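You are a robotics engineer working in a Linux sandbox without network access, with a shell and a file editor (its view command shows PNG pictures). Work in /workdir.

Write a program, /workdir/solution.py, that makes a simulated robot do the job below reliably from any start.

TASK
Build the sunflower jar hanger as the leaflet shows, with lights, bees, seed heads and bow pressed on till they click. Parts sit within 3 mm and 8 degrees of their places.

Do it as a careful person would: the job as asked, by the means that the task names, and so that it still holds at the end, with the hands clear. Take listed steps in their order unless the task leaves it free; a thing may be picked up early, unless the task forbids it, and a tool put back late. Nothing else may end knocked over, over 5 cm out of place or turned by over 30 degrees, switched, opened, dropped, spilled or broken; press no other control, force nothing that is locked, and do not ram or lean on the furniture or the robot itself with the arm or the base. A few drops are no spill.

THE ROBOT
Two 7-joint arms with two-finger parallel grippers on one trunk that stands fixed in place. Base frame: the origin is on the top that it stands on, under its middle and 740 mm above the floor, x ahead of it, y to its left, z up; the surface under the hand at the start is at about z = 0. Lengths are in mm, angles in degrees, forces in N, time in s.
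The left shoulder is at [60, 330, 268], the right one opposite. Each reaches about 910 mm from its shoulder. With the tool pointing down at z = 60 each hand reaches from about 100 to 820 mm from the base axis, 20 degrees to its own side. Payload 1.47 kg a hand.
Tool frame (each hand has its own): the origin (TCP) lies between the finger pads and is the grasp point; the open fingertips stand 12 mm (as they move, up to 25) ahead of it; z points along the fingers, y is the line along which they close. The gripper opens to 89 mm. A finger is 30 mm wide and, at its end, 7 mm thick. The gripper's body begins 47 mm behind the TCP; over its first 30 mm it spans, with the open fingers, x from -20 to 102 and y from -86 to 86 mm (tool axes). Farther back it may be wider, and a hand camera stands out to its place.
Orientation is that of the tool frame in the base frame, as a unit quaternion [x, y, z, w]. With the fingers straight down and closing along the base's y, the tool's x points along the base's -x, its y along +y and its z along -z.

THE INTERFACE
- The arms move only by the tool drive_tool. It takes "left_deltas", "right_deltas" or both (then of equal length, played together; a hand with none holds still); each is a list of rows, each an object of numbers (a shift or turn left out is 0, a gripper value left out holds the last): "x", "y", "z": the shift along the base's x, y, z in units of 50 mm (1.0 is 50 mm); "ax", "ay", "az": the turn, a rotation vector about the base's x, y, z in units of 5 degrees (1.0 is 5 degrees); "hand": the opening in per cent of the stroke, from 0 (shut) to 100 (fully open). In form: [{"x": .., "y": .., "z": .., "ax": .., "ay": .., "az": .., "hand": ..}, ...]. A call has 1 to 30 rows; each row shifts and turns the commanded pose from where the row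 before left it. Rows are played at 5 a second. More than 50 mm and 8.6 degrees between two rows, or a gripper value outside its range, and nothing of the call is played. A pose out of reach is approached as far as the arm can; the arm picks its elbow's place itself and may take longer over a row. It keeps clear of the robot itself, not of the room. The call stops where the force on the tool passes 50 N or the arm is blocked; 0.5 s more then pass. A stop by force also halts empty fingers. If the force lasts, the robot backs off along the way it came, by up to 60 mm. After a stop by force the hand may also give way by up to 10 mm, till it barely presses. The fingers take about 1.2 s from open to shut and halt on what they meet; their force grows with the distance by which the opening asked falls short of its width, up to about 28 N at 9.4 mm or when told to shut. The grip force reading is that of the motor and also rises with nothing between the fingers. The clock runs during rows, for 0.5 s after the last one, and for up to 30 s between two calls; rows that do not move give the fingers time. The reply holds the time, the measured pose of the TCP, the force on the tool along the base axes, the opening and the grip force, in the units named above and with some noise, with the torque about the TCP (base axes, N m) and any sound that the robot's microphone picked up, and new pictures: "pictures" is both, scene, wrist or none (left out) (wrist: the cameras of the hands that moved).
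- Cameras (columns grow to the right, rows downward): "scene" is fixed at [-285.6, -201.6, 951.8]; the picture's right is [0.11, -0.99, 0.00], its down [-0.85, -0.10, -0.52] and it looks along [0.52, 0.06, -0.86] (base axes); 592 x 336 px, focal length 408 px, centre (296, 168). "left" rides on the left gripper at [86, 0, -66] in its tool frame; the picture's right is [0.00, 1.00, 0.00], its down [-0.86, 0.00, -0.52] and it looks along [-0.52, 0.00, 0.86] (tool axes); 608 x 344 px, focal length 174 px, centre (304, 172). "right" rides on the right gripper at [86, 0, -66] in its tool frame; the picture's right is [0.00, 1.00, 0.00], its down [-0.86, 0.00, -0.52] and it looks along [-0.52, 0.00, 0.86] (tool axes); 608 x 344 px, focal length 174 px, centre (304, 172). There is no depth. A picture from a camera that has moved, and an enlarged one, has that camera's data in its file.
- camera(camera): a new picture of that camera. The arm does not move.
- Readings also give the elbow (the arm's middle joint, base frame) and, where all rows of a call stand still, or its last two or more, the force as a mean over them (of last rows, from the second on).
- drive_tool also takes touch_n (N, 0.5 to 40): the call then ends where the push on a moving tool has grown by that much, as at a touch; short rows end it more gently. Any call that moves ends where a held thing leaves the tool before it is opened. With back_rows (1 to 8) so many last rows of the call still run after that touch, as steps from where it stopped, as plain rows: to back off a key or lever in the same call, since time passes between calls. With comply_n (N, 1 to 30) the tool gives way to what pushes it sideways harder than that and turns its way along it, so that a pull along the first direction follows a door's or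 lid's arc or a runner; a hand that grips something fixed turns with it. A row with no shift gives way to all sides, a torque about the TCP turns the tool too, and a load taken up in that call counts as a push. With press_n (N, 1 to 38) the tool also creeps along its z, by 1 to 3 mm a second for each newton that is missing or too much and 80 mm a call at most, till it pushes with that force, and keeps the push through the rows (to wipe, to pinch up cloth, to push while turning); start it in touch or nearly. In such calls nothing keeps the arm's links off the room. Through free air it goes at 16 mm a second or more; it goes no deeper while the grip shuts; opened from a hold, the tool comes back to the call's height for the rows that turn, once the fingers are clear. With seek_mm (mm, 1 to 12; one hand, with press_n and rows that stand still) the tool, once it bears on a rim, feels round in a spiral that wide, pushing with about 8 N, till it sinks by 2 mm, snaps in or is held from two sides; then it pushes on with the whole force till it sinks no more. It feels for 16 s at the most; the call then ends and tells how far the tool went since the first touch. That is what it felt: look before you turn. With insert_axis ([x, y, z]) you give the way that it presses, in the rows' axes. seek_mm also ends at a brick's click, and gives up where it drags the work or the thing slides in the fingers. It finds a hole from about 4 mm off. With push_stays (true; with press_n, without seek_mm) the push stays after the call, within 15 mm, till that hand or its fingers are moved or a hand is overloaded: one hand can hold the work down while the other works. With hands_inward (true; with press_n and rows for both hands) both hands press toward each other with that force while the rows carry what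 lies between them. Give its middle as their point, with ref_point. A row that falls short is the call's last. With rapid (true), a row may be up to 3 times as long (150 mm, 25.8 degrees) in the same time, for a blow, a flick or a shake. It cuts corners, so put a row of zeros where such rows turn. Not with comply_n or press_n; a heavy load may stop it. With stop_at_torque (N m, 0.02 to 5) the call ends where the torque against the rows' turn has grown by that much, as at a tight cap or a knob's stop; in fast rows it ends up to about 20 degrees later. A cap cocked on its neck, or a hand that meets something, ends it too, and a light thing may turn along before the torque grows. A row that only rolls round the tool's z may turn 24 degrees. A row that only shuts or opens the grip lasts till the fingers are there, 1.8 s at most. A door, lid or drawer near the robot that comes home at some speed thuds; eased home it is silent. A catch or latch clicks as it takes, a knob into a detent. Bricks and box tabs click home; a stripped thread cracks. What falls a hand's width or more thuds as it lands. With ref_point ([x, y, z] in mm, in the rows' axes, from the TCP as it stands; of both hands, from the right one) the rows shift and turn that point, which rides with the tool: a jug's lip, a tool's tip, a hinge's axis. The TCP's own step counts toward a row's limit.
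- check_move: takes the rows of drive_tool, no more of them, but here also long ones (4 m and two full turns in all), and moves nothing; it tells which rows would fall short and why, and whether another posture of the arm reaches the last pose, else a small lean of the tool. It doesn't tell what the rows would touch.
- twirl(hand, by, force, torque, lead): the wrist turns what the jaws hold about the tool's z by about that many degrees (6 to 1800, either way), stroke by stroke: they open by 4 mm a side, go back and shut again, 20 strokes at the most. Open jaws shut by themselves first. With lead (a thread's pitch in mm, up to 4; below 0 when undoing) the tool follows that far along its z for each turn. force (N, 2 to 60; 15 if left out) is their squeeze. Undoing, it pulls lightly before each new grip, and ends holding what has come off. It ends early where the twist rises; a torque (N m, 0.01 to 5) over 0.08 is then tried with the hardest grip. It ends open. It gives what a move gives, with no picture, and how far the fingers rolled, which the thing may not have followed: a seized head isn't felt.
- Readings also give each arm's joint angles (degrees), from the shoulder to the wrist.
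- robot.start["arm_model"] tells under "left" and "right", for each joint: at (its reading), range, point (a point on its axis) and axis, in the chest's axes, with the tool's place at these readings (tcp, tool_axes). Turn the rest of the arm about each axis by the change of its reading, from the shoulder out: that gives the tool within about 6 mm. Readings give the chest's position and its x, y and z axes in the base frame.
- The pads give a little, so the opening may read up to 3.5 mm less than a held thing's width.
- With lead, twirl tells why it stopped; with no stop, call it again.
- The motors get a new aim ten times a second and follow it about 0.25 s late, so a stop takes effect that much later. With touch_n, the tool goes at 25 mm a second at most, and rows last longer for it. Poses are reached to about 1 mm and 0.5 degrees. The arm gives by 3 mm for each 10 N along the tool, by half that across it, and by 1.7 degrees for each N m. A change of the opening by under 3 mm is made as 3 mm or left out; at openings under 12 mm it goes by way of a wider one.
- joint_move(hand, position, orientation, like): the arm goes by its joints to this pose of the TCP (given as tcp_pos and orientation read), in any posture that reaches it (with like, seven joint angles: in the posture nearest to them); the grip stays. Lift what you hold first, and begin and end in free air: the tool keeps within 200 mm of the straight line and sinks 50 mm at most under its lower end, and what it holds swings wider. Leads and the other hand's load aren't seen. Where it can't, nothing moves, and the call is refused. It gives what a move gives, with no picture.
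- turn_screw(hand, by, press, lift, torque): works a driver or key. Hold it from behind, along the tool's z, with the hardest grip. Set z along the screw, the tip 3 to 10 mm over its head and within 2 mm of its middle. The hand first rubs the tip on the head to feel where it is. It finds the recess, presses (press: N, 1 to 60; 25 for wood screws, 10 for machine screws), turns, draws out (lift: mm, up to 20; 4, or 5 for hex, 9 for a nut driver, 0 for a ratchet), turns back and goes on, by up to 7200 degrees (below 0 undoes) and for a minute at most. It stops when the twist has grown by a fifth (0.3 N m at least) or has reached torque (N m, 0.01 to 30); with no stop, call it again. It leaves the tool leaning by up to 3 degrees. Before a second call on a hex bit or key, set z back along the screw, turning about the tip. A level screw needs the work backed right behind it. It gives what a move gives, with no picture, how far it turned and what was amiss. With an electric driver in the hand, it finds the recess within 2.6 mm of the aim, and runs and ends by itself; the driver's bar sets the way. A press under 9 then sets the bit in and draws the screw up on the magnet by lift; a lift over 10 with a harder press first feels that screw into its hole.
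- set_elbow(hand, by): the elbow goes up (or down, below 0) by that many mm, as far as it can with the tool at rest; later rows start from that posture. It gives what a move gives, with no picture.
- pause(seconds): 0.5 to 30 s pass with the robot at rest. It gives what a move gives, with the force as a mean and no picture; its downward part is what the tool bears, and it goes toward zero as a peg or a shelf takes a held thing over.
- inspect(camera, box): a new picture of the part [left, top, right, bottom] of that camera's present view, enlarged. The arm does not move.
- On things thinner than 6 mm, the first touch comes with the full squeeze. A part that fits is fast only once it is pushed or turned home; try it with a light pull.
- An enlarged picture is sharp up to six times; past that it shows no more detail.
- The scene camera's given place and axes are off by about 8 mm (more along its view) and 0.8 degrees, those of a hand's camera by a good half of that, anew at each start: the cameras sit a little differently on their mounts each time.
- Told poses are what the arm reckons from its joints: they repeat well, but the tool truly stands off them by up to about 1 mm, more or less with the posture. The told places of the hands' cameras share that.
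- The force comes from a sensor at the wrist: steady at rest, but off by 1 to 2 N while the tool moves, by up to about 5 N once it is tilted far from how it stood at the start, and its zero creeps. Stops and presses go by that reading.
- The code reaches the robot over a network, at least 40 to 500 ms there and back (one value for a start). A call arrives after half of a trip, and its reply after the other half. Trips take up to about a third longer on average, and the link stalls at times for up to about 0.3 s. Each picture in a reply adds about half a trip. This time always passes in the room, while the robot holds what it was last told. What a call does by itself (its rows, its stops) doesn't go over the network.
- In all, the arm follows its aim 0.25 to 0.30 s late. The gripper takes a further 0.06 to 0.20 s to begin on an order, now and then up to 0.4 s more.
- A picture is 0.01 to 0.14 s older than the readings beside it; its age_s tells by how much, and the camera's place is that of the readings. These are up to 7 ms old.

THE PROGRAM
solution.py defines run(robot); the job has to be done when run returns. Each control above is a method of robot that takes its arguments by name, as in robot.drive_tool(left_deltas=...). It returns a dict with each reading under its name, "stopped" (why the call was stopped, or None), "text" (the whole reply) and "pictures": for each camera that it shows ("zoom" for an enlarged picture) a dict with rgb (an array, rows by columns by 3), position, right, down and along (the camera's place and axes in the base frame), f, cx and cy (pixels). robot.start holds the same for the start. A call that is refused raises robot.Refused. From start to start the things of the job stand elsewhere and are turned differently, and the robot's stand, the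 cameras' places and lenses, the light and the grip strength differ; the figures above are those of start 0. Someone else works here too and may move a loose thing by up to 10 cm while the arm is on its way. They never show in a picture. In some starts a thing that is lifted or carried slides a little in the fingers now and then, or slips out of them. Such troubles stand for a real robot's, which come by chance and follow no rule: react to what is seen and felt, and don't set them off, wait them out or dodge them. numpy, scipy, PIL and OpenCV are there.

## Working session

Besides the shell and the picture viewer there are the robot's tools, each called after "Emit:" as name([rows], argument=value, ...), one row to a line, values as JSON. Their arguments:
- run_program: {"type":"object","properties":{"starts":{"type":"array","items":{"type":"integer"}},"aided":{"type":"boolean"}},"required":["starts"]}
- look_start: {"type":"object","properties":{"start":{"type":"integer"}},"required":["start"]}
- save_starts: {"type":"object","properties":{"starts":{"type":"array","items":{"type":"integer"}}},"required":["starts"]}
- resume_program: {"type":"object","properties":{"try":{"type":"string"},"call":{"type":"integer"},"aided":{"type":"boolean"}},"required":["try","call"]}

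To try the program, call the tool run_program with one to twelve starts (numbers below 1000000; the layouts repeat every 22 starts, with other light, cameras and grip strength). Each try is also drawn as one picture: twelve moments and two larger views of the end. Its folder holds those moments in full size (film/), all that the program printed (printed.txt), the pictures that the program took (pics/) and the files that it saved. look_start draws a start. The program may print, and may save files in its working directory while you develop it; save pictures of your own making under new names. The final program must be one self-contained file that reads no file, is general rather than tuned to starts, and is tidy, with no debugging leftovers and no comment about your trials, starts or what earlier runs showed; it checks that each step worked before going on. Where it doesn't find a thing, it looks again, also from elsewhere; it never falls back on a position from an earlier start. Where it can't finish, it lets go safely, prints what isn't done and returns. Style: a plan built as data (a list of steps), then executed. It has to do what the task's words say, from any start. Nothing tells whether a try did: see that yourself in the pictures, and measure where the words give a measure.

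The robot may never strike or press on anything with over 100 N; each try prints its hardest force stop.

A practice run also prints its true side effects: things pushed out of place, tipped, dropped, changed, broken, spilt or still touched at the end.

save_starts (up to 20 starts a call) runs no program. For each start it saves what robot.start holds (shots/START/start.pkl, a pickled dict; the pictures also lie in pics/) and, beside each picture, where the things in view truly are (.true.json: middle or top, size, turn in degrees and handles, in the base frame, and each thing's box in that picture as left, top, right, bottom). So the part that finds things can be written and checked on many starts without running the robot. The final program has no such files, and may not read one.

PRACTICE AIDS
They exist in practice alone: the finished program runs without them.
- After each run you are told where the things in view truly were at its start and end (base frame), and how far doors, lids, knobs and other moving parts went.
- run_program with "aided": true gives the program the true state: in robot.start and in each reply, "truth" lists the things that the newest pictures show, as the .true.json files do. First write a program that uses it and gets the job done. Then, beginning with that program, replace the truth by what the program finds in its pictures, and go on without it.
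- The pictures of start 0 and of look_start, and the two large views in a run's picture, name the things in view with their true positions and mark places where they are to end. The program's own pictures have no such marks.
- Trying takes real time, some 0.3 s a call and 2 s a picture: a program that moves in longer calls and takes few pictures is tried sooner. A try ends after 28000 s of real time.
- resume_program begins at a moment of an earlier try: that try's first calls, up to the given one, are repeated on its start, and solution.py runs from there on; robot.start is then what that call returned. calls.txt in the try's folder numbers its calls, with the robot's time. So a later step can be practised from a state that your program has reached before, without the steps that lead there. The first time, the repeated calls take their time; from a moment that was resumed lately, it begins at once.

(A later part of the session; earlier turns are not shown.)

```bash
cd /workdir; cat dev/src/90_worker.py dev/src/95_run.py
```

```text
# ---------------------------------------------------------------- doing the work

class Worker(Planner):
    """Picks the parts up, fits them and checks each step."""

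    def __init__(self, robot):
        super().__init__(robot)
        self.held = None  # the transfer that is under way
        self.inserted_by = None  # the hand that has just put a part on its seat

    def load(self, hand):
        if self.held and self.held.hand == hand:
            cloud = self.held.thing.kind.shape.cloud
            cloud = cloud[np.unique(np.round(cloud / 12), axis=0, return_index=True)[1]]
            return np.c_[apply(inverse(self.held.tool), cloud), np.full(len(cloud), 5.0)]

    def open_wide(self, hand, width):
        """Open the fingers so that the camera sees past them, as far as there is room."""
        for opening in (max(width + 20, 64), width + 20):
            if self.space_for(hand, opening).hand_gap(self.tool(hand)[None])[0] > 0:
                return self.grip(hand, opening)

    def lower(self, hand, goal, force, step=1.5, beyond=2.0):
        """Go straight down till something is touched; returns how high the tool then stands over the goal."""
        self.shift(hand, [0, 0, goal[2, 3] - beyond - self.tool(hand)[2, 3]], step=step, touch_n=force, rest=2)
        return self.tool(hand)[2, 3] - goal[2, 3]

    def close_on(self, transfer, goal):
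        """Go down round the thing to that pose of the tool, and shut the fingers on it."""
        hand, name = transfer.hand, transfer.thing.kind.name
        self.grip(hand, transfer.opening)
        self.move(hand, raised(goal, 22, transfer.slant), rest=2)
        self.move(hand, raised(goal, 5, transfer.slant), step=8, touch_n=4, rest=2)
        stopped = self.move(hand, goal, step=2, touch_n=4, rest=1)
        if apart(self.tool(hand), goal)[0] > 2.5:
            self.refused[hand].append(self.joints(hand))
            raise Trouble(f"the fingers can't get down beside the {name}")
        if stopped:
            self.shift(hand, [0, 0, 1])
        if not transfer.hold.suits(self.grip(hand, 0)):
            self.grip(hand, transfer.opening)
            raise Trouble(f"the fingers didn't close on the {name}")

    def slide_board(self, transfer, shift):
        """Draw the board over the table by its large post."""
        hand = transfer.hand
        self.travel(hand, transfer.posture, STROKE)
        self.sight_board(self.look(hand), self.board.middle)
        self.close_on(transfer, self.board.pose @ transfer.tool)
        before = self.tool(hand)
        self.shift(hand, shift, step=3, touch_n=14, rest=2)
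        self.board.pose = levelled(self.tool(hand) @ inverse(before) @ self.board.pose)
        self.grip(hand, transfer.opening)
        self.shift(hand, [0, 0, HOVER], step=15)
        self.grip(hand, STROKE)
        whole = self.look(hand)
        self.sight_board(whole, self.board.middle)
        self.take_stock(whole, self.board.middle, 260, 2)

    def make_room(self, steps):
        """Draw the board a little away from the robot, if that is in the way at one of the seats."""
        cramped, goal = [step for step in steps if self.crampedness(step, np.zeros(3))], None
        for _ in range(3 * bool(cramped)):
            try:
                if goal is None:
                    self.survey(self.board.middle)
                    self.survey(self.board.middle)
                    goal = self.board.middle + self.plan_slide(cramped)
                shift, ways = (goal - self.board.middle) * [1, 1, 0], self.grips(self.board)
                if ways and norm(shift) > 8:
                    self.slide_board(ways[0], shift)
            except MISHAPS as trouble:
                print(f"board: {trouble}")
                self.recover(trouble)

    def pick(self, transfer):
        """Take a last look at the thing from close by, then grip and lift it."""
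        hand, hold, name = transfer.hand, transfer.hold, transfer.thing.kind.name
        self.travel(hand, transfer.posture, transfer.opening)
        self.open_wide(hand, hold.width)
        expected = transfer.thing
        self.take_stock(self.look(hand), expected.middle, expected.kind.shape.radius + 55)
        planned = expected.pose @ transfer.tool
        options = [(thing, T) for thing in self.things if thing.kind is expected.kind and thing is not expected
                   for T in thing.kind.alike(thing.pose) if np.all(np.less(apart(T @ transfer.tool, planned), 20))]
        if not options:
            self.things = [thing for thing in self.things if thing is not expected]
            if not any(thing.kind is expected.kind and norm(thing.middle - expected.middle) < 40 for thing in self.things):
                self.suspect(expected.middle, 90, 1.5)
                self.refused[hand].append(transfer.posture)
            raise Trouble(f"the {name} isn't where it was")
        thing, T = min(options, key=lambda option: sum(apart(option[1] @ transfer.tool, planned)))
        goal = T @ transfer.tool
        way_down = np.array([raised(goal, by, transfer.slant) for by in (0, 10, 20, 35)])
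        if (any(thing.bears(other) for other in self.things)
                or self.space_for(hand, transfer.opening, (thing,)).hand_gap(way_down).min() < -0.8):
            raise Trouble(f"there is no room for the fingers round the {name}")
        self.close_on(transfer, goal)
        self.things.remove(thing)
        self.held = replace(transfer, thing=thing, tool=inverse(T) @ self.tool(hand))
        self.held.tool[:3, 3] -= self.held.tool[:3, 1] * ((self.held.tool[:3, 3] - transfer.tool[:3, 3]) @ self.held.tool[:3, 1])
        self.move(hand, raised(self.tool(hand), HOVER, transfer.slant), step=15)

    def in_hand(self):
        """The held part, where it is taken to be."""
        held = self.held
        if self.opening(held.hand) < held.hold.width - 7 - held.hold.yields:
            raise Dropped(f"the {held.thing.kind.name} is no longer in the fingers")
        return Thing(held.thing.kind, self.tool(held.hand) @ inverse(held.tool))

    def sight_held(self, whole):
        """Measure how the part sits in the fingers; returns it."""
        held, tool, guess = self.held, self.tool(self.held.hand), self.in_hand()
        picture = replace(self.enlarge(whole, guess.points, 10), gloom=0.3)
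        thing, quality = refine([picture], guess, [2, 2, 1, 2, 2, 2], (3, 1.5, 0.7))
        if quality < GOOD + 0.1:
            slid = [Thing(guess.kind, tool @ twist([x, 0, z, 0, pitch, 0]) @ inverse(held.tool))
                    for x, z in ((0, 0), (-6, 0), (6, 0), (0, 5)) for pitch in (0, -12, 12)]
            thing, quality = max([(thing, quality + 0.1)] + [
                refine([picture], start, [4, 4, 4, 6, 6, 4], (5, 3, 1.5, 0.7)) for start in slid], key=lambda found: found[1])
        if quality < FAIR:
            raise Trouble(f"the {guess.kind.name} can't be made out in the fingers")
        held.tool = inverse(thing.pose) @ tool
        return thing

    def carry(self, poses):
        """Bring the held part over the easiest of these poses; returns its number."""
        held = self.held
        for self.ease in EASES:
            space = self.space_for(held.hand, held.hold.width + 8)
            costs, postures = self.costs(space, raised(np.array(poses), 2 * self.ease), held.tool[None])
            if np.isfinite(costs.min()):
                self.travel(held.hand, postures[np.argmin(costs), 0])
                return np.argmin(costs)
        raise Trouble(f"the {held.thing.kind.name} can't be brought to its place in this grip")

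    def release(self, *spares):
        held = self.held
        self.held = None
        for spare in spares:
            self.grip(held.hand, held.hold.width + spare)
        self.shift(held.hand, [0, 0, HOVER], step=15)

    def set_down(self):
        """Put the held part on its free spot of the table."""
        held, hand = self.held, self.held.hand
        self.carry([held.spot])
        whole = self.look(hand)
        thing, placed = self.in_hand(), Thing(held.thing.kind, held.spot)
        self.take_stock(whole, placed.middle, 120, covered=[thing])
        goal = held.spot @ held.tool
        if (cKDTree(self.obstacles(())[:, :2]).query(placed.cloud[:, :2])[0].min() < 8
                or self.space_for(hand, held.hold.width + 12).hand_gap(raised(goal, 2)[None])[0] < -0.8):
            raise Trouble(f"the spot for the {thing.kind.name} isn't free")
        self.move(hand, raised(goal, 7), step=10, touch_n=5, rest=1)
        if all(self.lower(hand, goal, force, 1.2, 3) > 3 for force in (2, 4)):
            raise Trouble(f"the {thing.kind.name} can't be set down")
        self.release(9, 12)
        if np.allclose(placed.pose[2], placed.rest[2]):
            self.things.append(placed)
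        else:
            self.suspect(placed.middle, 70, 3)

    def feel_in(self, step, hand, goal, width):
        """Lower the held part to the tool's goal, feeling round if it bears on a rim; returns whether it went in."""
        for height in (6, 2.5):
            self.move(hand, raised(goal, step.entry + height), step=4, rest=2)
        left, inside = self.lower(hand, goal, 4), min(step.entry - 2.2, 3.5)
        if left > step.entry + 3:
            self.refused[hand].append(self.joints(hand))
            self.suspect(goal[:3, 3], 60, 2)
            raise Trouble(f"something is in the way of the {step.kind.name}")
        if left > inside:
            self.shift(hand, [], rest=2, press_n=5, seek_mm=width, insert_axis=[0, 0, -1])
            x, y, left = self.tool(hand)[:3, 3] - goal[:3, 3]
            if left < inside:
                self.board.pose = flat(x, y) @ self.board.pose
        return left < inside

    def insert(self, step):
        """Put the held part onto its pin or into its hole, and let go once it is there."""
        held, hand = self.held, self.held.hand
        seats = step.kind.alike(step.seat)
        seat = seats[self.carry(self.board.pose @ seats)]
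        self.clicked = went_in = False
        for width in (2.5, 2.5, 4, 4):
            goal = self.board.pose @ seat @ held.tool
            self.move(hand, raised(goal, step.entry + 12), step=15, touch_n=8)
            whole, before = self.look(hand, goal[:3, 3]), self.in_hand()
            thing = self.sight_held(whole)
            self.sight_board(whole, apply(self.board.pose, seat[:3, 3]), [thing])
            goal = self.board.pose @ seat @ held.tool
            if np.any(np.greater(apart(self.tool(hand), raised(goal, step.entry + 12)), (25, 10))):
                raise Trouble(f"the {step.kind.name} or the board has shifted")
            sure = went_in and np.all(np.less(off_seat(thing, before.pose), (1.5, 4)))  # it went in without sliding
            went_in = self.feel_in(step, hand, goal, width)
            if went_in and (self.clicked or sure or self.sits(step, self.in_hand(), self.look(hand, goal[:3, 3]), 4)):
                self.inserted_by = hand
                return self.release(8)
            self.shift(hand, [0, 0, goal[2, 3] + step.entry + 6 - self.tool(hand)[2, 3]], step=8)
        held.troubles += 1
        raise Trouble(f"the {step.kind.name} won't go on")

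    def sits(self, step, guess, whole, within):
        """Whether the picture shows the part, taken to be at the guess, within that distance of its seat."""
        picture = replace(self.enlarge(whole, guess.points, 12), gloom=0.4)
        thing, quality = refine([picture], guess, [2, 2, 1, 2, 2, 4], (4, 2, 1, 0.7), BOARD_TOP - guess.pose[2, 3])
        return quality > FAIR and np.all(np.less(off_seat(thing, self.board.pose @ step.seat), (within, 7)))

    def press(self, step, hand):
        """Push the part home with the shut fingertips, harder and harder till it clicks; returns the hand that did so."""
        hand, goal, q = self.plan_press(step, hand)
        if np.abs(q - self.joints(hand)).max() > 20:
            self.travel(hand, q, 0)
        self.grip(hand, 0)
        self.move(hand, raised(goal, 8), step=15, touch_n=8, rest=3)
        idle = self.force(hand)
        loads = (10, 20, 29, 37, 43, 46, 48) if self.lower(hand, goal, 3, 1.2, 4) < 5 else ()
        touch, pushed = self.tool(hand)[:3, 3], np.zeros(3)
        for load in loads:
            push = (give(hand, self.joints(hand)) @ (self.force(hand) - idle - load * UP)
                    + (touch - self.tool(hand)[:3, 3]) * [1, 1, 0])
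            if self.clicked or self.shift(hand, push, rest=3):
                break
            pushed += push
        self.shift(hand, -pushed, step=5)
        if not self.clicked:
            self.refused[hand].append(self.joints(hand))
        self.shift(hand, [0, 0, HOVER - 10], step=15)
        return hand

    def check(self, step, hand):
        """Look at the board, from other sides if need be; returns whether the part sits on it as it should."""
        self.open_wide(hand, step.kind.holds[0].width)
        for turn in (0, 120, 120):
            seated = Thing(step.kind, self.board.pose @ step.seat)
            yaws = yaw_of(self.tool(hand)) + 180 + turn + np.array([-60, -30, 0, 30, 60])
            if turn and not self.view(hand, seated.middle, 190, (15, 30, 45), yaws):
                continue
            whole = self.look(hand, seated.middle)
            self.sight_board(whole, seated.middle, [seated])
            if self.sits(step, Thing(step.kind, self.board.pose @ step.seat), whole, 2.5):
                return True
        return False

    def secure(self, step):
        """Press the inserted part home if it clicks, and make sure that it sits."""
        for _ in range(3 * step.clicks):
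            if not self.clicked:
                self.inserted_by = self.press(step, self.inserted_by)
        sits = self.check(step, self.inserted_by) or self.clicked
        self.inserted_by = None
        if not sits:
            self.suspect(apply(self.board.pose, step.seat[:3, 3]), 60, 2)
            raise Trouble(f"the {step.kind.name} doesn't sit right")
        if step.clicks and not self.clicked:
            print(f"{step.name}: it sits in its place, but no click was heard")
        self.done.append(step)

    def next_transfer(self, step):
        """Plan the next transfer, looking round till there is one."""
        if self.doubt.max() > 1:
            self.survey()
        for _ in range(14):
            transfer = self.plan(step)
            if transfer:
                return transfer
            self.survey()
        raise Trouble(f"no {step.kind.name} can be found that a hand can take")

    def advance(self, step):
        """Do the next thing that the step needs."""
        if self.held and self.held.troubles > (self.held.spot is None):
            self.held = self.aside([self.held]) or self.held
        if self.inserted_by:
            self.secure(step)
        elif not self.held:
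            self.pick(self.next_transfer(step))
        elif self.held.spot is None:
            self.insert(step)
        else:
            self.set_down()

    def recover(self, trouble):
        """Get the hands clear after trouble, and note where a lost part may lie."""
        if self.held and isinstance(trouble, Dropped):
            self.suspect(self.tool(self.held.hand)[:3, 3], 120, 3)
            self.fallen.add(self.held.thing.kind)
            self.held = None
            self.call("pause", seconds=2)
        if self.held:
            self.held.troubles += 1
            self.refused[self.held.hand].append(self.joints(self.held.hand))
        for hand in HANDS:
            with suppress(Trouble):
                self.rise(hand)

    def carry_out(self, step):
        """Do one step of the plan, trying again after trouble."""
        troubles = 0
        for _ in range(50):
            try:
                self.advance(step)
            except MISHAPS as trouble:
                print(f"{step.name}: {trouble}")
                troubles += 1
                self.recover(trouble)
            if step in self.done:
                return
            if troubles > 11:
                break
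        raise Trouble(f"the {step.name} can't be fitted")

    def stand_clear(self):
        """Put down what is still held, and take the hands away from the work."""
        with suppress(*MISHAPS):
            if self.held:
                self.held = self.aside([self.held]) or self.held
                if self.held.spot is not None:
                    self.set_down()
        with suppress(Trouble):
            if self.held:
                self.lower(self.held.hand, np.eye(4), 4, 10)
                self.release(12)
        for hand in HANDS if self.leaflet is not None else ():
            with suppress(*MISHAPS):
                self.rise(hand)
                self.park(hand)


def off_seat(thing, seat):
    """How far, and by what angle, a thing lies from its seat."""
    if not thing.kind.turns:
        return norm(thing.pose[:3, 3] - seat[:3, 3]), lean_of(inverse(seat) @ thing.pose)
    distances, angles = apart(thing.kind.alike(seat), thing.pose)
    return distances[0], angles.min()
# ---------------------------------------------------------------- the job, in the leaflet's order

PLAN = [
    *(Step(f"leaf {n}", LEAF, flat(x, y, BOARD_TOP, yaw), 8.8) for n, (x, y, yaw) in enumerate(LEAF_PLACES, 1)),
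    Step("welcome plate", PLATE, flat(-82, -52, BOARD_TOP), 8.7),
    Step("raffia band", BAND, flat(-139, 0, BOARD_TOP), 17),
    *(Step(f"bee {n}", BEE, flat(*at, BOARD_TOP), 5.3, True) for n, at in enumerate(BEE_PINS, 1)),
    *(Step(f"light {n}", LIGHT, flat(*at, 4), 8, True) for n, at in enumerate(LIGHT_HOLES, 1)),
    *(Step(f"{size} orange ring", RINGS[size, "orange"], flat(*at, 22), 31) for size, at in POSTS.items()),
    *(Step(f"{size} yellow ring", RINGS[size, "yellow"], flat(*at, 34, 180 / 14), 19) for size, at in POSTS.items()),
    *(Step(HEADS[size].name, HEADS[size], flat(*at, 46), 7, True) for size, at in POSTS.items()),
    Step("bow", BOW, flat(*BAND_PINS[0], 23), 6, True),
]


def run(robot):
    worker = Worker(robot)
    try:
        worker.get_bearings()
        worker.make_room(PLAN)
        for step in PLAN:
            worker.carry_out(step)
    except MISHAPS as trouble:
        print(f"Stopped: {trouble}.")
    worker.stand_clear()
    missing = [step.name for step in PLAN if step not in worker.done]
    print("Not done: " + ", ".join(missing) if missing else "The jar hanger is built.")
```

```bash
cd /workdir; cat dev/src/40_picture.py dev/src/45_fit.py dev/src/50_finding.py
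```

```text
# ---------------------------------------------------------------- pictures

@dataclass
class Picture:
    """A picture with its camera's pose (x right, y down, z along the view)."""
    rgb: np.ndarray
    camera: np.ndarray
    f: float
    centre: np.ndarray
    hand: str = None
    tool: np.ndarray = None
    opening: float = STROKE
    white: np.ndarray = None
    hidden: np.ndarray = None
    gloom: float = 1.0  # share of the usual light that may be left in the shadows

    def __post_init__(self):
        if self.hidden is None:
            self.hidden = np.zeros(self.rgb.shape[:2], np.uint8)

    @cached_property
    def colours(self):
        """The colours as shares of the table's."""
        return blur(self.rgb, 0.7) / np.float32(self.white)

    def crop(self, points, margin, finest):
        """The part round the points, with no more than finest pixels per mm; None if it shows none of them."""
        pixels = self.project(points)
        ahead = pixels[:, 0] > -1e4
        if not ahead.any():
            return None
        scale = np.median(self.scale(points[ahead]))
        low = np.maximum(pixels[ahead].min(0) - margin * scale - 8, 0).astype(int)
        high = np.minimum(pixels[ahead].max(0) + margin * scale + 8, self.hidden.shape[::-1]).astype(int)
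        k = min(finest / scale, 1.0)
        if (high - low).min() * k < 12:
            return None
        rgb, hidden = (cv2.resize(a[low[1]:high[1], low[0]:high[0]], None, fx=k, fy=k, interpolation=how)
                       for a, how in ((self.rgb, cv2.INTER_AREA), (self.hidden, cv2.INTER_NEAREST)))
        return replace(self, rgb=rgb, hidden=hidden, f=self.f * k, centre=(self.centre - low + 0.5) * k - 0.5)

    def from_above(self, low, high, z=6.0, step=1.0):
        """The same view as a map of the level z between two corners, with step mm to the pixel."""
        eye, size = self.camera[:3, 3], np.int32((np.asarray(high) - low) / step)
        top = replace(self, camera=pose(eye, about(0, 180.0)), f=(eye[2] - z) / step,
                      centre=np.array([eye[0] - low[0], high[1] - eye[1]]) / step)
        source = self.crop(top.at_height(box((0, 0, 0), (*size, 0))[:, :2], z), 1e4, 2 / step) or self
        warp = source.matrix() @ inverse(top.matrix())
        top.rgb, top.hidden = (cv2.warpPerspective(a, warp, size, flags=how | cv2.WARP_INVERSE_MAP, borderValue=1)
                               for a, how in ((source.rgb, cv2.INTER_LINEAR), (source.hidden, cv2.INTER_NEAREST)))
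        return top

    def matrix(self):
        """Turns a direction in the base's axes into a pixel."""
        return np.array([[self.f, 0, self.centre[0]], [0, self.f, self.centre[1]], [0, 0, 1]]) @ self.camera[:3, :3].T

    def project(self, points):
        p = apply(inverse(self.camera), points)
        pixels = self.f * p[..., :2] / np.maximum(p[..., 2:], 1e-3) + self.centre
        return np.where(p[..., 2:] > 5, pixels, -1e4)

    def rays(self, pixels):
        d = (np.asarray(pixels, float) - self.centre) / self.f
        return np.concatenate([d, np.ones(d.shape[:-1] + (1,))], -1) @ self.camera[:3, :3].T

    def at_height(self, pixels, z):
        d, eye = self.rays(pixels), self.camera[:3, 3]
        return eye + d * (z - eye[2]) / np.minimum(d[..., 2:], -1e-3)

    def scale(self, points):
        """Pixels per mm at these points."""
        return self.f / np.maximum(apply(inverse(self.camera), points)[..., 2], 10.0)

    def shows(self, pixels, border=2):
        """Whether the pixels lie in the picture and aren't hidden by the robot."""
        h, w = self.hidden.shape
        u, v = pixels[..., 0], pixels[..., 1]
        inside = (u > border) & (u < w - 1 - border) & (v > border) & (v < h - 1 - border)
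        return inside & (self.hidden[np.clip(v, 0, h - 1).astype(int), np.clip(u, 0, w - 1).astype(int)] == 0)

    def hide(self, points):
        """Mark the outline of a convex body as hiding what lies behind it."""
        p = apply(inverse(self.camera), points)
        if p[:, 2].max() > 20:
            pixels = self.f * p[:, :2] / np.maximum(p[:, 2:], 8.0) + self.centre
            cv2.fillConvexPoly(self.hidden, cv2.convexHull(np.clip(pixels, -2e4, 2e4).astype(np.int32)), 1)

    def hide_fingers(self, margin):
        tip, y = fingertip(self.opening), self.opening / 2
        for s in (-1, 1):
            for x, y0, y1, z0, z1 in ((15, y, y + 7, tip - 40, tip), (9, y, y + 12, tip - 45, tip - 14),
                                      (16, y + 2, y + 20, tip - 56, tip - 38), (17, y + 8, y + 42, -80, tip - 50)):
                self.hide(apply(self.tool, box((-x, min(s * y0, s * y1), z0), (x, max(s * y0, s * y1), z1), margin)))
        self.hide(apply(self.tool, box((-20, -45, -75), (20, 45, -47), margin)))

    def hide_balls(self, balls):
        for ball in balls:
            self.hide(ball[:3] + ball[3] * SPHERE)


def box(low, high, margin=0.0):
    return np.array([[x, y, z] for x in (low[0] - margin, high[0] + margin)
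                     for y in (low[1] - margin, high[1] + margin) for z in (low[2] - margin, high[2] + margin)], float)


SPHERE = unit(np.array([[x, y, z] for x in (-1, 0, 1) for y in (-1, 0, 1) for z in (-1, 0, 1) if x or y or z], float))


def sample(image, pixels):
    """The image's values at these pixels, whatever the shape of their array."""
    grid = np.float32(pixels).reshape(-1, 2)
    padded = np.resize(grid, (len(grid) // 1024 + 1, 1024, 2))
    values = cv2.remap(image, padded, None, cv2.INTER_LINEAR, borderMode=cv2.BORDER_REPLICATE)
    return values.reshape((-1,) + image.shape[2:])[:len(grid)].reshape(pixels.shape[:-1] + image.shape[2:])


def blur(image, sigma):
    return cv2.GaussianBlur(np.float32(image), (0, 0), max(sigma, 0.1))


def smooth(image, sigma):
    """A wide blur, done at a quarter of the size."""
    small = cv2.resize(np.float32(image), None, fx=0.25, fy=0.25, interpolation=cv2.INTER_AREA)
    return cv2.resize(blur(small, sigma / 4), image.shape[1::-1])


def greyish(colours, within):
    """Whether colours, as shares of the table's, may be the table."""
    shade = colours.mean(-1)
    return (norm(colours - shade[..., None]) < within * shade) & (shade > 0.5)


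# The leaflet's title and drawings: middle and half size on the sheet, and how dark they are.
LEAFLET_INK = [(-154, 220, 42, 22, .7), (-51, 220, 42, 22, .35), (52, 217, 42, 22, .4), (155, 220, 42, 22, .35),
               (-154, 128, 42, 22, .35), (-51, 130, 42, 24, .35), (52, 130, 42, 24, .3), (148, 122, 42, 23, .3),
               (-138, 24, 33, 17, .35), (-25, 49, 56, 30, .9), (131, 45, 53, 35, .9), (-12, 289, 188, 9, .5)]


def on_leaflet(u, v):
    lean = np.radians(LEAFLET_LEAN)
    return np.stack([v * np.sin(lean), -u, v * np.cos(lean)], -1)


def find_leaflet(pictures, near=None):
    """The pose of the leaflet's foot, found by the pattern of its drawings, or None."""
    middle = apply(flat(550, -100) if near is None else near, on_leaflet(0.0, 150.0))

    def matcher(step):
        u, v = np.meshgrid(np.arange(-208.0, 209, 2), np.arange(4.0, 303, 2))
        ink = sum(dark * ((np.abs(u - a) < w) & (np.abs(v - b) < h)) for a, b, w, h, dark in LEAFLET_INK)
        pick = np.s_[step // 4::step // 2, step // 4::step // 2]
        ink, points = blur(ink, step / 4)[pick].ravel(), on_leaflet(u[pick], v[pick]).reshape(-1, 3)
        shades = []
        for p in pictures:
            red, sigma = np.log(p.rgb[..., 0] + 30.0), step / 2.5 * p.f / norm(middle - p.camera[:3, 3])
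            shades.append(np.clip(blur(red, 6 * sigma + 8) - blur(red, sigma), -0.3, 0.4))

        def score(places):
            T = np.array([flat(x, y, 0, yaw) for x, y, yaw in places])
            total = 0
            for p, shade in zip(pictures, shades):
                pixels = p.project(apply(T, points))
                seen = p.shows(pixels)
                count = np.maximum(seen.sum(1, keepdims=True), 1)
                a, b = [(x - (x * seen).sum(1, keepdims=True) / count) * seen for x in (sample(shade, pixels), ink)]
                match = (a * b).sum(1) / (np.maximum(norm(a), 0.04 * np.sqrt(count[:, 0])) * norm(b) + 1e-6)
                total = total + np.maximum(match, 0) ** 2 * seen.mean(1)
            return total
        return score

    if near is None:
        places = np.array([[*turned(np.array([ahead, aside]), yaw), yaw]
                           for yaw in range(-75, 76, 8) for ahead in range(200, 760, 20) for aside in range(-620, 621, 22)])
        scores = np.concatenate(list(map(matcher(24), np.array_split(places, 20))))
        guesses = places[np.argsort(-scores)[:12]]
    else:
        guesses = np.array([[*near[:2, 3], yaw_of(near)]])
    fine = matcher(8)
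    fits = [minimize(lambda x: -fine([x])[0], guess, method="Nelder-Mead",
                     options=dict(initial_simplex=guess + np.diag([12, 12, 4, 0])[:, :3], xatol=0.3, fatol=1e-3))
            for guess in guesses]
    best = min(fits, key=lambda found: found.fun)
    return flat(best.x[0], best.x[1], 0, best.x[2]) if best.fun < -0.3 else near
# ---------------------------------------------------------------- matching shapes to pictures

def misfit(colours, paint, gloom=1.0):
    """How far colours lie from what a paint (given by its number) may look like, in standard deviations."""
    nominal, (low, high, scatter) = PALETTE[paint, :3], np.moveaxis(PALETTE[paint, 3:], -1, 0)
    shade = np.clip((colours * nominal).sum(-1) / (nominal ** 2).sum(-1), gloom * low, high)
    return norm(colours - shade[..., None] * nominal) / scatter


def draw(picture, shape, T):
    """The number of the piece that each pixel shows (-1 for none), and the corners of each piece's outline."""
    pixels = np.float32(picture.project(apply(T, shape.points)))
    labels, outlines = np.full(picture.hidden.shape, -1, np.int16), {}
    eye = apply(inverse(T), picture.camera[:3, 3])
    for k in np.lexsort((-norm(shape.middles - eye), shape.layers[:-1] * (1 if eye[2] > 0 else -1))).tolist():
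        index = np.arange(shape.first[k], shape.first[k + 1])
        index = index[pixels[index, 0] > -1e4]
        if len(index) > 2:
            outlines[k] = index[cv2.convexHull(pixels[index], returnPoints=False)[:, 0]]
            cv2.fillConvexPoly(labels, np.int32(np.round(pixels[outlines[k]] * 16)), k, shift=4)
    return labels, outlines


def edges(picture, shape, T, spacing=4.0):
    """Points on the shape's visible edges: place on the shape, pixel, outward normal, paint inside and outside."""
    labels, outlines = draw(picture, shape, T)
    corners, rows = picture.project(apply(T, shape.points)), [np.zeros((0, 6))]
    for k, index in outlines.items():
        index = np.r_[index, index[0]]
        sides = np.diff(corners[index], axis=0)
        run = np.r_[0, np.cumsum(np.minimum(norm(sides), 1500))]
        at = np.interp(np.arange(spacing / 2, run[-1], spacing), run, np.arange(len(run)))
        side, share = at.astype(int), at[:, None] % 1
        rows.append(np.c_[shape.points[index[side]] * (1 - share) + shape.points[index[side + 1]] * share,
                          unit(sides[side, ::-1] * [1, -1]), np.full(len(at), k)])
    rows = np.vstack(rows)
    pixels = picture.project(apply(T, rows[:, :3]))
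    seen = picture.shows(pixels - 3 * rows[:, 3:5]) & picture.shows(pixels + 3 * rows[:, 3:5])
    points, normals, piece, pixels = rows[seen, :3], rows[seen, 3:5], rows[seen, 5].astype(int), pixels[seen]
    inner, outer = (labels[tuple(np.int32(np.round(pixels + s * normals)).T[::-1])] for s in (-1.3, 2.0))
    keep = (inner == piece) & ((shape.paints[outer] != shape.paints[piece]) | (shape.layers[outer] != shape.layers[piece]))
    return points[keep], pixels[keep], normals[keep], shape.paints[piece[keep]], shape.paints[outer[keep]]


def edge_profiles(picture, pixels, normals, inside, outside, reach):
    """Along each normal: the places (pixels from the start) of steps in colour, and how well each suits the paints."""
    steps = np.arange(-reach - 3, reach + 4)
    line = pixels[:, None] + steps[:, None] * normals[:, None]
    colours = sample(picture.colours, line)
    step = norm(colours[:, 2:] - colours[:, :-2])
    before, here, after = step[:, 1:-3], step[:, 2:-2], step[:, 3:-1]
    places = steps[3:-3] + np.clip(0.5 * (before - after) / np.minimum(before - 2 * here + after, -1e-6), -0.5, 0.5)
    inner, outer = colours[:, 1:-5], colours[:, 5:-1]

    def suits(colours, paint):
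        return 1 / (1 + (misfit(colours, paint[:, None], picture.gloom) / 3.5) ** 2)

    beyond = np.where(outside[:, None] < 0, 1.2 - 0.6 * suits(outer, inside), 0.3 + 0.7 * suits(outer, outside))
    faint = 0.05 * (0.4 + norm(colours[:, 3:-3]))
    worth = here ** 2 / (here ** 2 + faint ** 2) * suits(inner, inside) * np.minimum(beyond, 1)
    return places, worth * (here >= before) * (here > after) * picture.shows(line[:, 3:-3])


def fit(pictures, shape, place, doubt, reaches=(4.0, 1.5, 0.7)):
    """Fit a shape's edges to pictures.

    place(x, picture) is the shape's pose for the unknowns x, which lie near 0 within about doubt.
    Returns x, and the share of the edges that were found.
    """
    doubt = np.asarray(doubt, float)
    x, found = np.zeros(len(doubt)), 0.0
    for reach in reaches:
        slopes, places, worths, blurs, bold = [], [], [], [], []
        for whole in pictures:
            T = place(x, whole)
            p = whole.crop(apply(T, shape.points), 2 * reach + 3, 7 / reach)
            points, pixels, normals, inside, outside = edges(p, shape, T) if p else [()] * 5
            if len(points) < 8:
                continue
            scale = p.scale(apply(T, points))[:, None]
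            at, worth = edge_profiles(p, pixels, normals, inside, outside, 8)
            moved = np.array([p.project(apply(place(x + 0.01 * e, whole), points)) for e in np.eye(len(x))])
            slopes.append(((moved - pixels) * normals).sum(-1).T / 0.01 / scale)
            places.append(at / scale)
            worths.append(worth)
            blurs.append(1 / scale)
            bold.append(np.where(inside == outside, 0.2, 1.0))
        if not slopes:
            return x, 0.0
        J, places, worths, pixel = (np.vstack(a) for a in (slopes, places, worths, blurs))
        dx, rows = np.zeros(len(x)), np.arange(len(J))
        for width in np.repeat([1.0, 0.5, 0.25], 3) * reach:
            width = np.maximum(width, pixel)
            weights = worths / (1 + ((places - (J @ dx)[:, None]) / width) ** 2) ** 2
            best = weights.argmax(1)
            w = weights[rows, best] / (pixel[:, 0] + 0.2) ** 2
            dx = np.linalg.solve(J.T * w @ J + np.diag(doubt ** -2), J.T * w @ places[rows, best] - x / doubt ** 2)
        x = x + dx
        found = np.average((worths * (np.abs(places - (J @ dx)[:, None]) < 0.25 + pixel)).max(1), weights=np.hstack(bold))
    return x, found
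# ---------------------------------------------------------------- finding things in pictures

LEVEL, ASLANT = [4, 4, 0.01, 0.01, 0.01, 12], [4, 4, 4, 15, 15, 12]  # how far a guess may be off, in mm and degrees
GOOD, FAIR = 0.72, 0.62  # least quality of a fit that counts: for a new find, and for a thing that was expected there


def refine(pictures, thing, doubt, reaches, sunk=0.0):
    """Fit a thing to pictures, moving it along and about the base's axes; returns it and the quality of the fit."""
    shape = thing.kind.shape.above(sunk) if sunk > 0 else thing.kind.shape
    pivot = pose(thing.middle)
    start = inverse(pivot) @ thing.pose
    x, found = fit(pictures, shape, lambda x, _: pivot @ twist(x) @ start, doubt, reaches)
    return Thing(thing.kind, pivot @ twist(x) @ start), found / thing.kind.clear


def right_way_up(picture, thing):
    """The thing top up if a pattern shows on its upper face, else on its back."""
    shape = thing.kind.shape
    over = shape.resting(about(0, 180.0))
    T = thing.pose if thing.pose[2, 2] > 0 else thing.pose @ over
    grid = np.moveaxis(np.mgrid[-25:25:0.4, -25:25:0.4], 0, -1)
    pixels = picture.project(apply(T, level(grid.reshape(-1, 2), shape.height))).reshape(grid.shape)
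    sides, bores = shape.outline.equations, shape.middles[shape.layers[:-1] < 0, :2]
    face = np.float32(((grid @ sides[:, :2].T + sides[:, 2]).max(-1) < -4) & (norm(grid[:, :, None] - bores).min(-1) > 5.5)
                      & picture.shows(pixels))
    light = sample(picture.colours, pixels).sum(-1) * face
    fine, coarse = (blur(light, sigma) / (blur(face, sigma) + 1e-6) + 1e-3 for sigma in (0.7, 3))
    plain = ((fine / coarse - 1) ** 2 * face).sum() < 0.018 ** 2 * face.sum()
    return Thing(thing.kind, T @ over if plain else T)


class Map:
    """A picture as seen from straight above, and what is still unexplained in it."""

    def __init__(self, picture, low, high, step, of_interest=None, fallen=()):
        self.fallen = fallen  # the kinds that may lie any way up
        self.picture, self.step, self.top = picture, step, picture.from_above(low, high, step=step)
        self.seen = np.float32(self.top.hidden == 0)
        if of_interest:
            pixels = np.moveaxis(np.indices(self.seen.shape)[::-1], 0, -1)
            self.seen *= of_interest(self.top.at_height(pixels, 6.0))
        table = (self.seen * greyish(self.top.colours, 0.1))[..., None]
        self.colours = self.top.colours / np.maximum(
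            (smooth(self.top.colours * table, 30 / step) + 0.02) / (smooth(table, 30 / step)[..., None] + 0.02), 0.1)
        self.costs = {}
        self.open = self.cost(list(PAINTS).index("table")).copy()

    def cost(self, paint):
        """For each pixel, 0 if it looks like that paint, up to 1 if it doesn't."""
        if paint not in self.costs:
            self.costs[paint] = self.seen * np.minimum(misfit(self.colours, paint) / 3.5, 1) ** 2
        return self.costs[paint]

    def paints(self, thing):
        return thing.kind.shape.paints[draw(self.top, thing.kind.shape, thing.pose)[0]]

    def explain(self, thing):
        paints = self.paints(thing)
        self.open = np.where(cv2.erode(np.uint8(paints >= 0), np.ones((5, 5))), self.seen, self.open)
        for paint in np.unique(paints[paints >= 0]):
            area = cv2.dilate(np.uint8(paints == paint), np.ones((5, 5))) > 0
            self.open[area] = np.minimum(self.open, self.cost(paint))[area]

    def sees(self, points):
        pixels = self.top.project(points)
        return self.top.shows(pixels, 0) & (sample(self.seen, pixels) > 0.5)

    def patches(self, least):
        """Masks of the unexplained patches that are at least that wide."""
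        size = max(round(least / self.step), 1)
        mask = cv2.morphologyEx(np.uint8(self.open > 0.55), cv2.MORPH_OPEN, np.ones((size, size)))
        count, labels = cv2.connectedComponents(cv2.dilate(mask, np.ones((7, 7))))
        return [(labels == k) & (mask > 0) for k in range(1, count)]

    def matches(self, kind, rest, patch):
        """Places on the patch where that kind would explain most, turn by turn: (area explained, share of it, pose)."""
        rows, columns = np.nonzero(patch)
        pixel = np.array([columns.min() + columns.max(), rows.min() + rows.max()]) // 2
        middle = self.top.at_height(pixel, 6.0)
        points = apply(rest, kind.shape.points)
        half = int((norm(points[:, :2]).max() + points[:, 2].max()) / self.step) + 2
        span = np.array([np.ptp(columns), np.ptp(rows)]) // 2 + int(8 / self.step)
        canvas = replace(self.top, centre=self.top.centre - pixel + half, hidden=np.zeros((2 * half + 1,) * 2, np.uint8))
        shift = np.c_[np.eye(2), span + half - pixel]
        gains = {paint: cv2.warpAffine(np.float32(self.open - self.cost(paint)), shift, 2 * (span + half) + 1)
                 for paint in np.unique(kind.shape.paints[:-1])}
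        step = np.clip(np.degrees(3 * self.step / norm(points[:, :2]).max()), 5, 20)
        found = []
        for yaw in kind.yaws(step) if abs(rest[2, 2]) > 0.9 else np.arange(0, 360, 20):
            T = flat(*middle[:2], 0, yaw) @ rest
            paints = kind.shape.paints[draw(canvas, kind.shape, T)[0]]
            total = sum(cv2.matchTemplate(gain, np.float32(paints == paint), cv2.TM_CCORR) for paint, gain in gains.items())
            _, best, _, at = cv2.minMaxLoc(total)
            found.append((best * self.step ** 2, best / max((paints >= 0).sum(), 1),
                          flat(*(np.array(at) - span) * self.step * [1, -1]) @ T))
        return sorted(found, key=lambda match: -match[0])

    def best_fit(self, guesses, doubt):
        """The guess that fits the picture best once it is refined, and the quality of its fit."""
        for keep, reaches in ((4, (4,)), (1, (3, 1.5, 1))):
            fits = sorted((refine([self.picture], guess, doubt, reaches) for guess in guesses), key=lambda found: -found[1])
            guesses = [thing for thing, _ in fits[:keep]]
        thing, quality = fits[0]
        if thing.kind in self.fallen and thing.kind.patterned and abs(thing.pose[2, 2]) > 0.7:
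            thing = right_way_up(self.picture, thing)
        return thing, quality * (self.sees(thing.cloud).mean() > 0.55 and -4 < thing.points[:, 2].min() < 55)

    def fit_aslant(self, thing, quality):
        """Improve on a level fit of that quality, if the thing leans on something."""
        pivot = pose(thing.middle)
        leaning, better = self.best_fit([Thing(thing.kind, pivot @ twist([0, 0, 0, *tilt, 0]) @ inverse(pivot) @ thing.pose)
                                         for tilt in [(0, 0), *oval(18, count=6)]], ASLANT)
        leans = apart(leaning.pose, thing.pose)[1] > 10 or abs(leaning.middle[2] - thing.middle[2]) > 3.5
        return leaning if leans and better > quality + 0.1 else thing, max(quality, better - 0.02)

    def recognise(self, patch, others):
        """The thing that explains most of the patch and whose edges are there, or None."""
        options = []
        for kind in LOOSE_KINDS:
            gain = self.open[patch] - np.min([self.cost(paint)[patch] for paint in set(kind.shape.paints[:-1])], 0)
            if np.maximum(gain, 0).sum() * self.step ** 2 > 0.1 * kind.shape.area:
                options += [(kind, self.matches(kind, rest, patch)) for rest in kind.rests
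                            if kind in self.fallen or rest is UPRIGHT or rest is LYING]
        fits, least_gain = [], 0.0
        for kind, matches in sorted(options, key=lambda option: -option[1][0][0]):
            gain, share, _ = matches[0]
            if gain > least_gain and share > 0.08:
                poses = distinct([T for _, _, T in matches], kind.guesses)
                fits.append(self.best_fit([self.settle(Thing(kind, T), others) for T in poses], LEVEL))
                least_gain = max(least_gain, 0.7 * gain * (fits[-1][1] > GOOD))
        if all(quality < 0.88 for _, quality in fits):
            fits = [self.fit_aslant(*found) for found in sorted(fits, key=lambda found: -found[1])[:3] if found[1] > 0.25]
        thing, quality = max(fits, key=lambda found: found[1], default=(None, 0))
        return thing if quality > GOOD else None

    def settle(self, thing, others):
        """Slide the thing along the line of sight till it rests on the table or on the others."""
        line = self.picture.camera[:3, 3] - thing.middle
        for other in sorted(others, key=lambda other: -other.pose[2, 3] - other.kind.deck):
            moved = Thing(thing.kind, pose(line * (other.pose[2, 3] + other.kind.deck) / line[2]) @ thing.pose)
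            if other.kind.deck and other.covers(moved.middle):
                return moved
        return thing

    def things(self, others, expected=()):
        """The things that the picture shows besides the others, and points on whatever else stands out."""
        found, rest = [], np.zeros_like(self.open, bool)
        for other in others:
            self.explain(other)
        patches = self.patches(5)
        while patches:
            patch = max(patches, key=np.sum)
            thing = self.recognise(patch, others + found)
            if thing and all(norm(thing.middle - other.middle) > 6 for other in found):
                found.append(thing)
                self.explain(thing)
            else:
                rest |= patch
            patches = [patch for patch in self.patches(5) if (patch & ~rest).any()]
        for guess in expected:
            if all(norm(guess.middle - thing.middle) > (20 if thing.kind is guess.kind else 8) for thing in found):
                thing, quality = self.best_fit([guess], LEVEL if guess.lies_level else ASLANT)
                if quality > FAIR:
                    found.append(thing)
                    self.explain(thing)
        unknown = cv2.morphologyEx(np.uint8(rest & (self.open > 0.55)), cv2.MORPH_OPEN, np.ones((7, 7)))
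        return found, self.top.at_height(3 * np.argwhere(unknown[::3, ::3])[:, ::-1], 6.0)


def distinct(poses, count):
    """The first few of these poses that are turned well apart."""
    chosen = []
    for T in poses:
        if len(chosen) < count and all(apart(T, other)[1] > min(35, 300 / count) for other in chosen):
            chosen.append(T)
    return chosen


def rough_boards(picture):
    """The likeliest poses of the board in a picture, and the share of the board that they explain."""
    top = Map(picture, (-300, -900), (950, 900), 4.0)
    blue = top.open - top.cost(list(PAINTS).index("blue")) > 0.4
    count, labels = cv2.connectedComponents(cv2.morphologyEx(np.uint8(blue), cv2.MORPH_OPEN, np.ones((4, 4))))
    if count < 2:
        return [], 0.0
    patch = cv2.dilate(np.uint8(labels == 1 + np.bincount(labels.ravel())[1:].argmax()), np.ones((30, 30)))
    matches = top.matches(BOARD, np.eye(4), patch)
    return distinct([T for _, _, T in matches], 2), matches[0][1]
```

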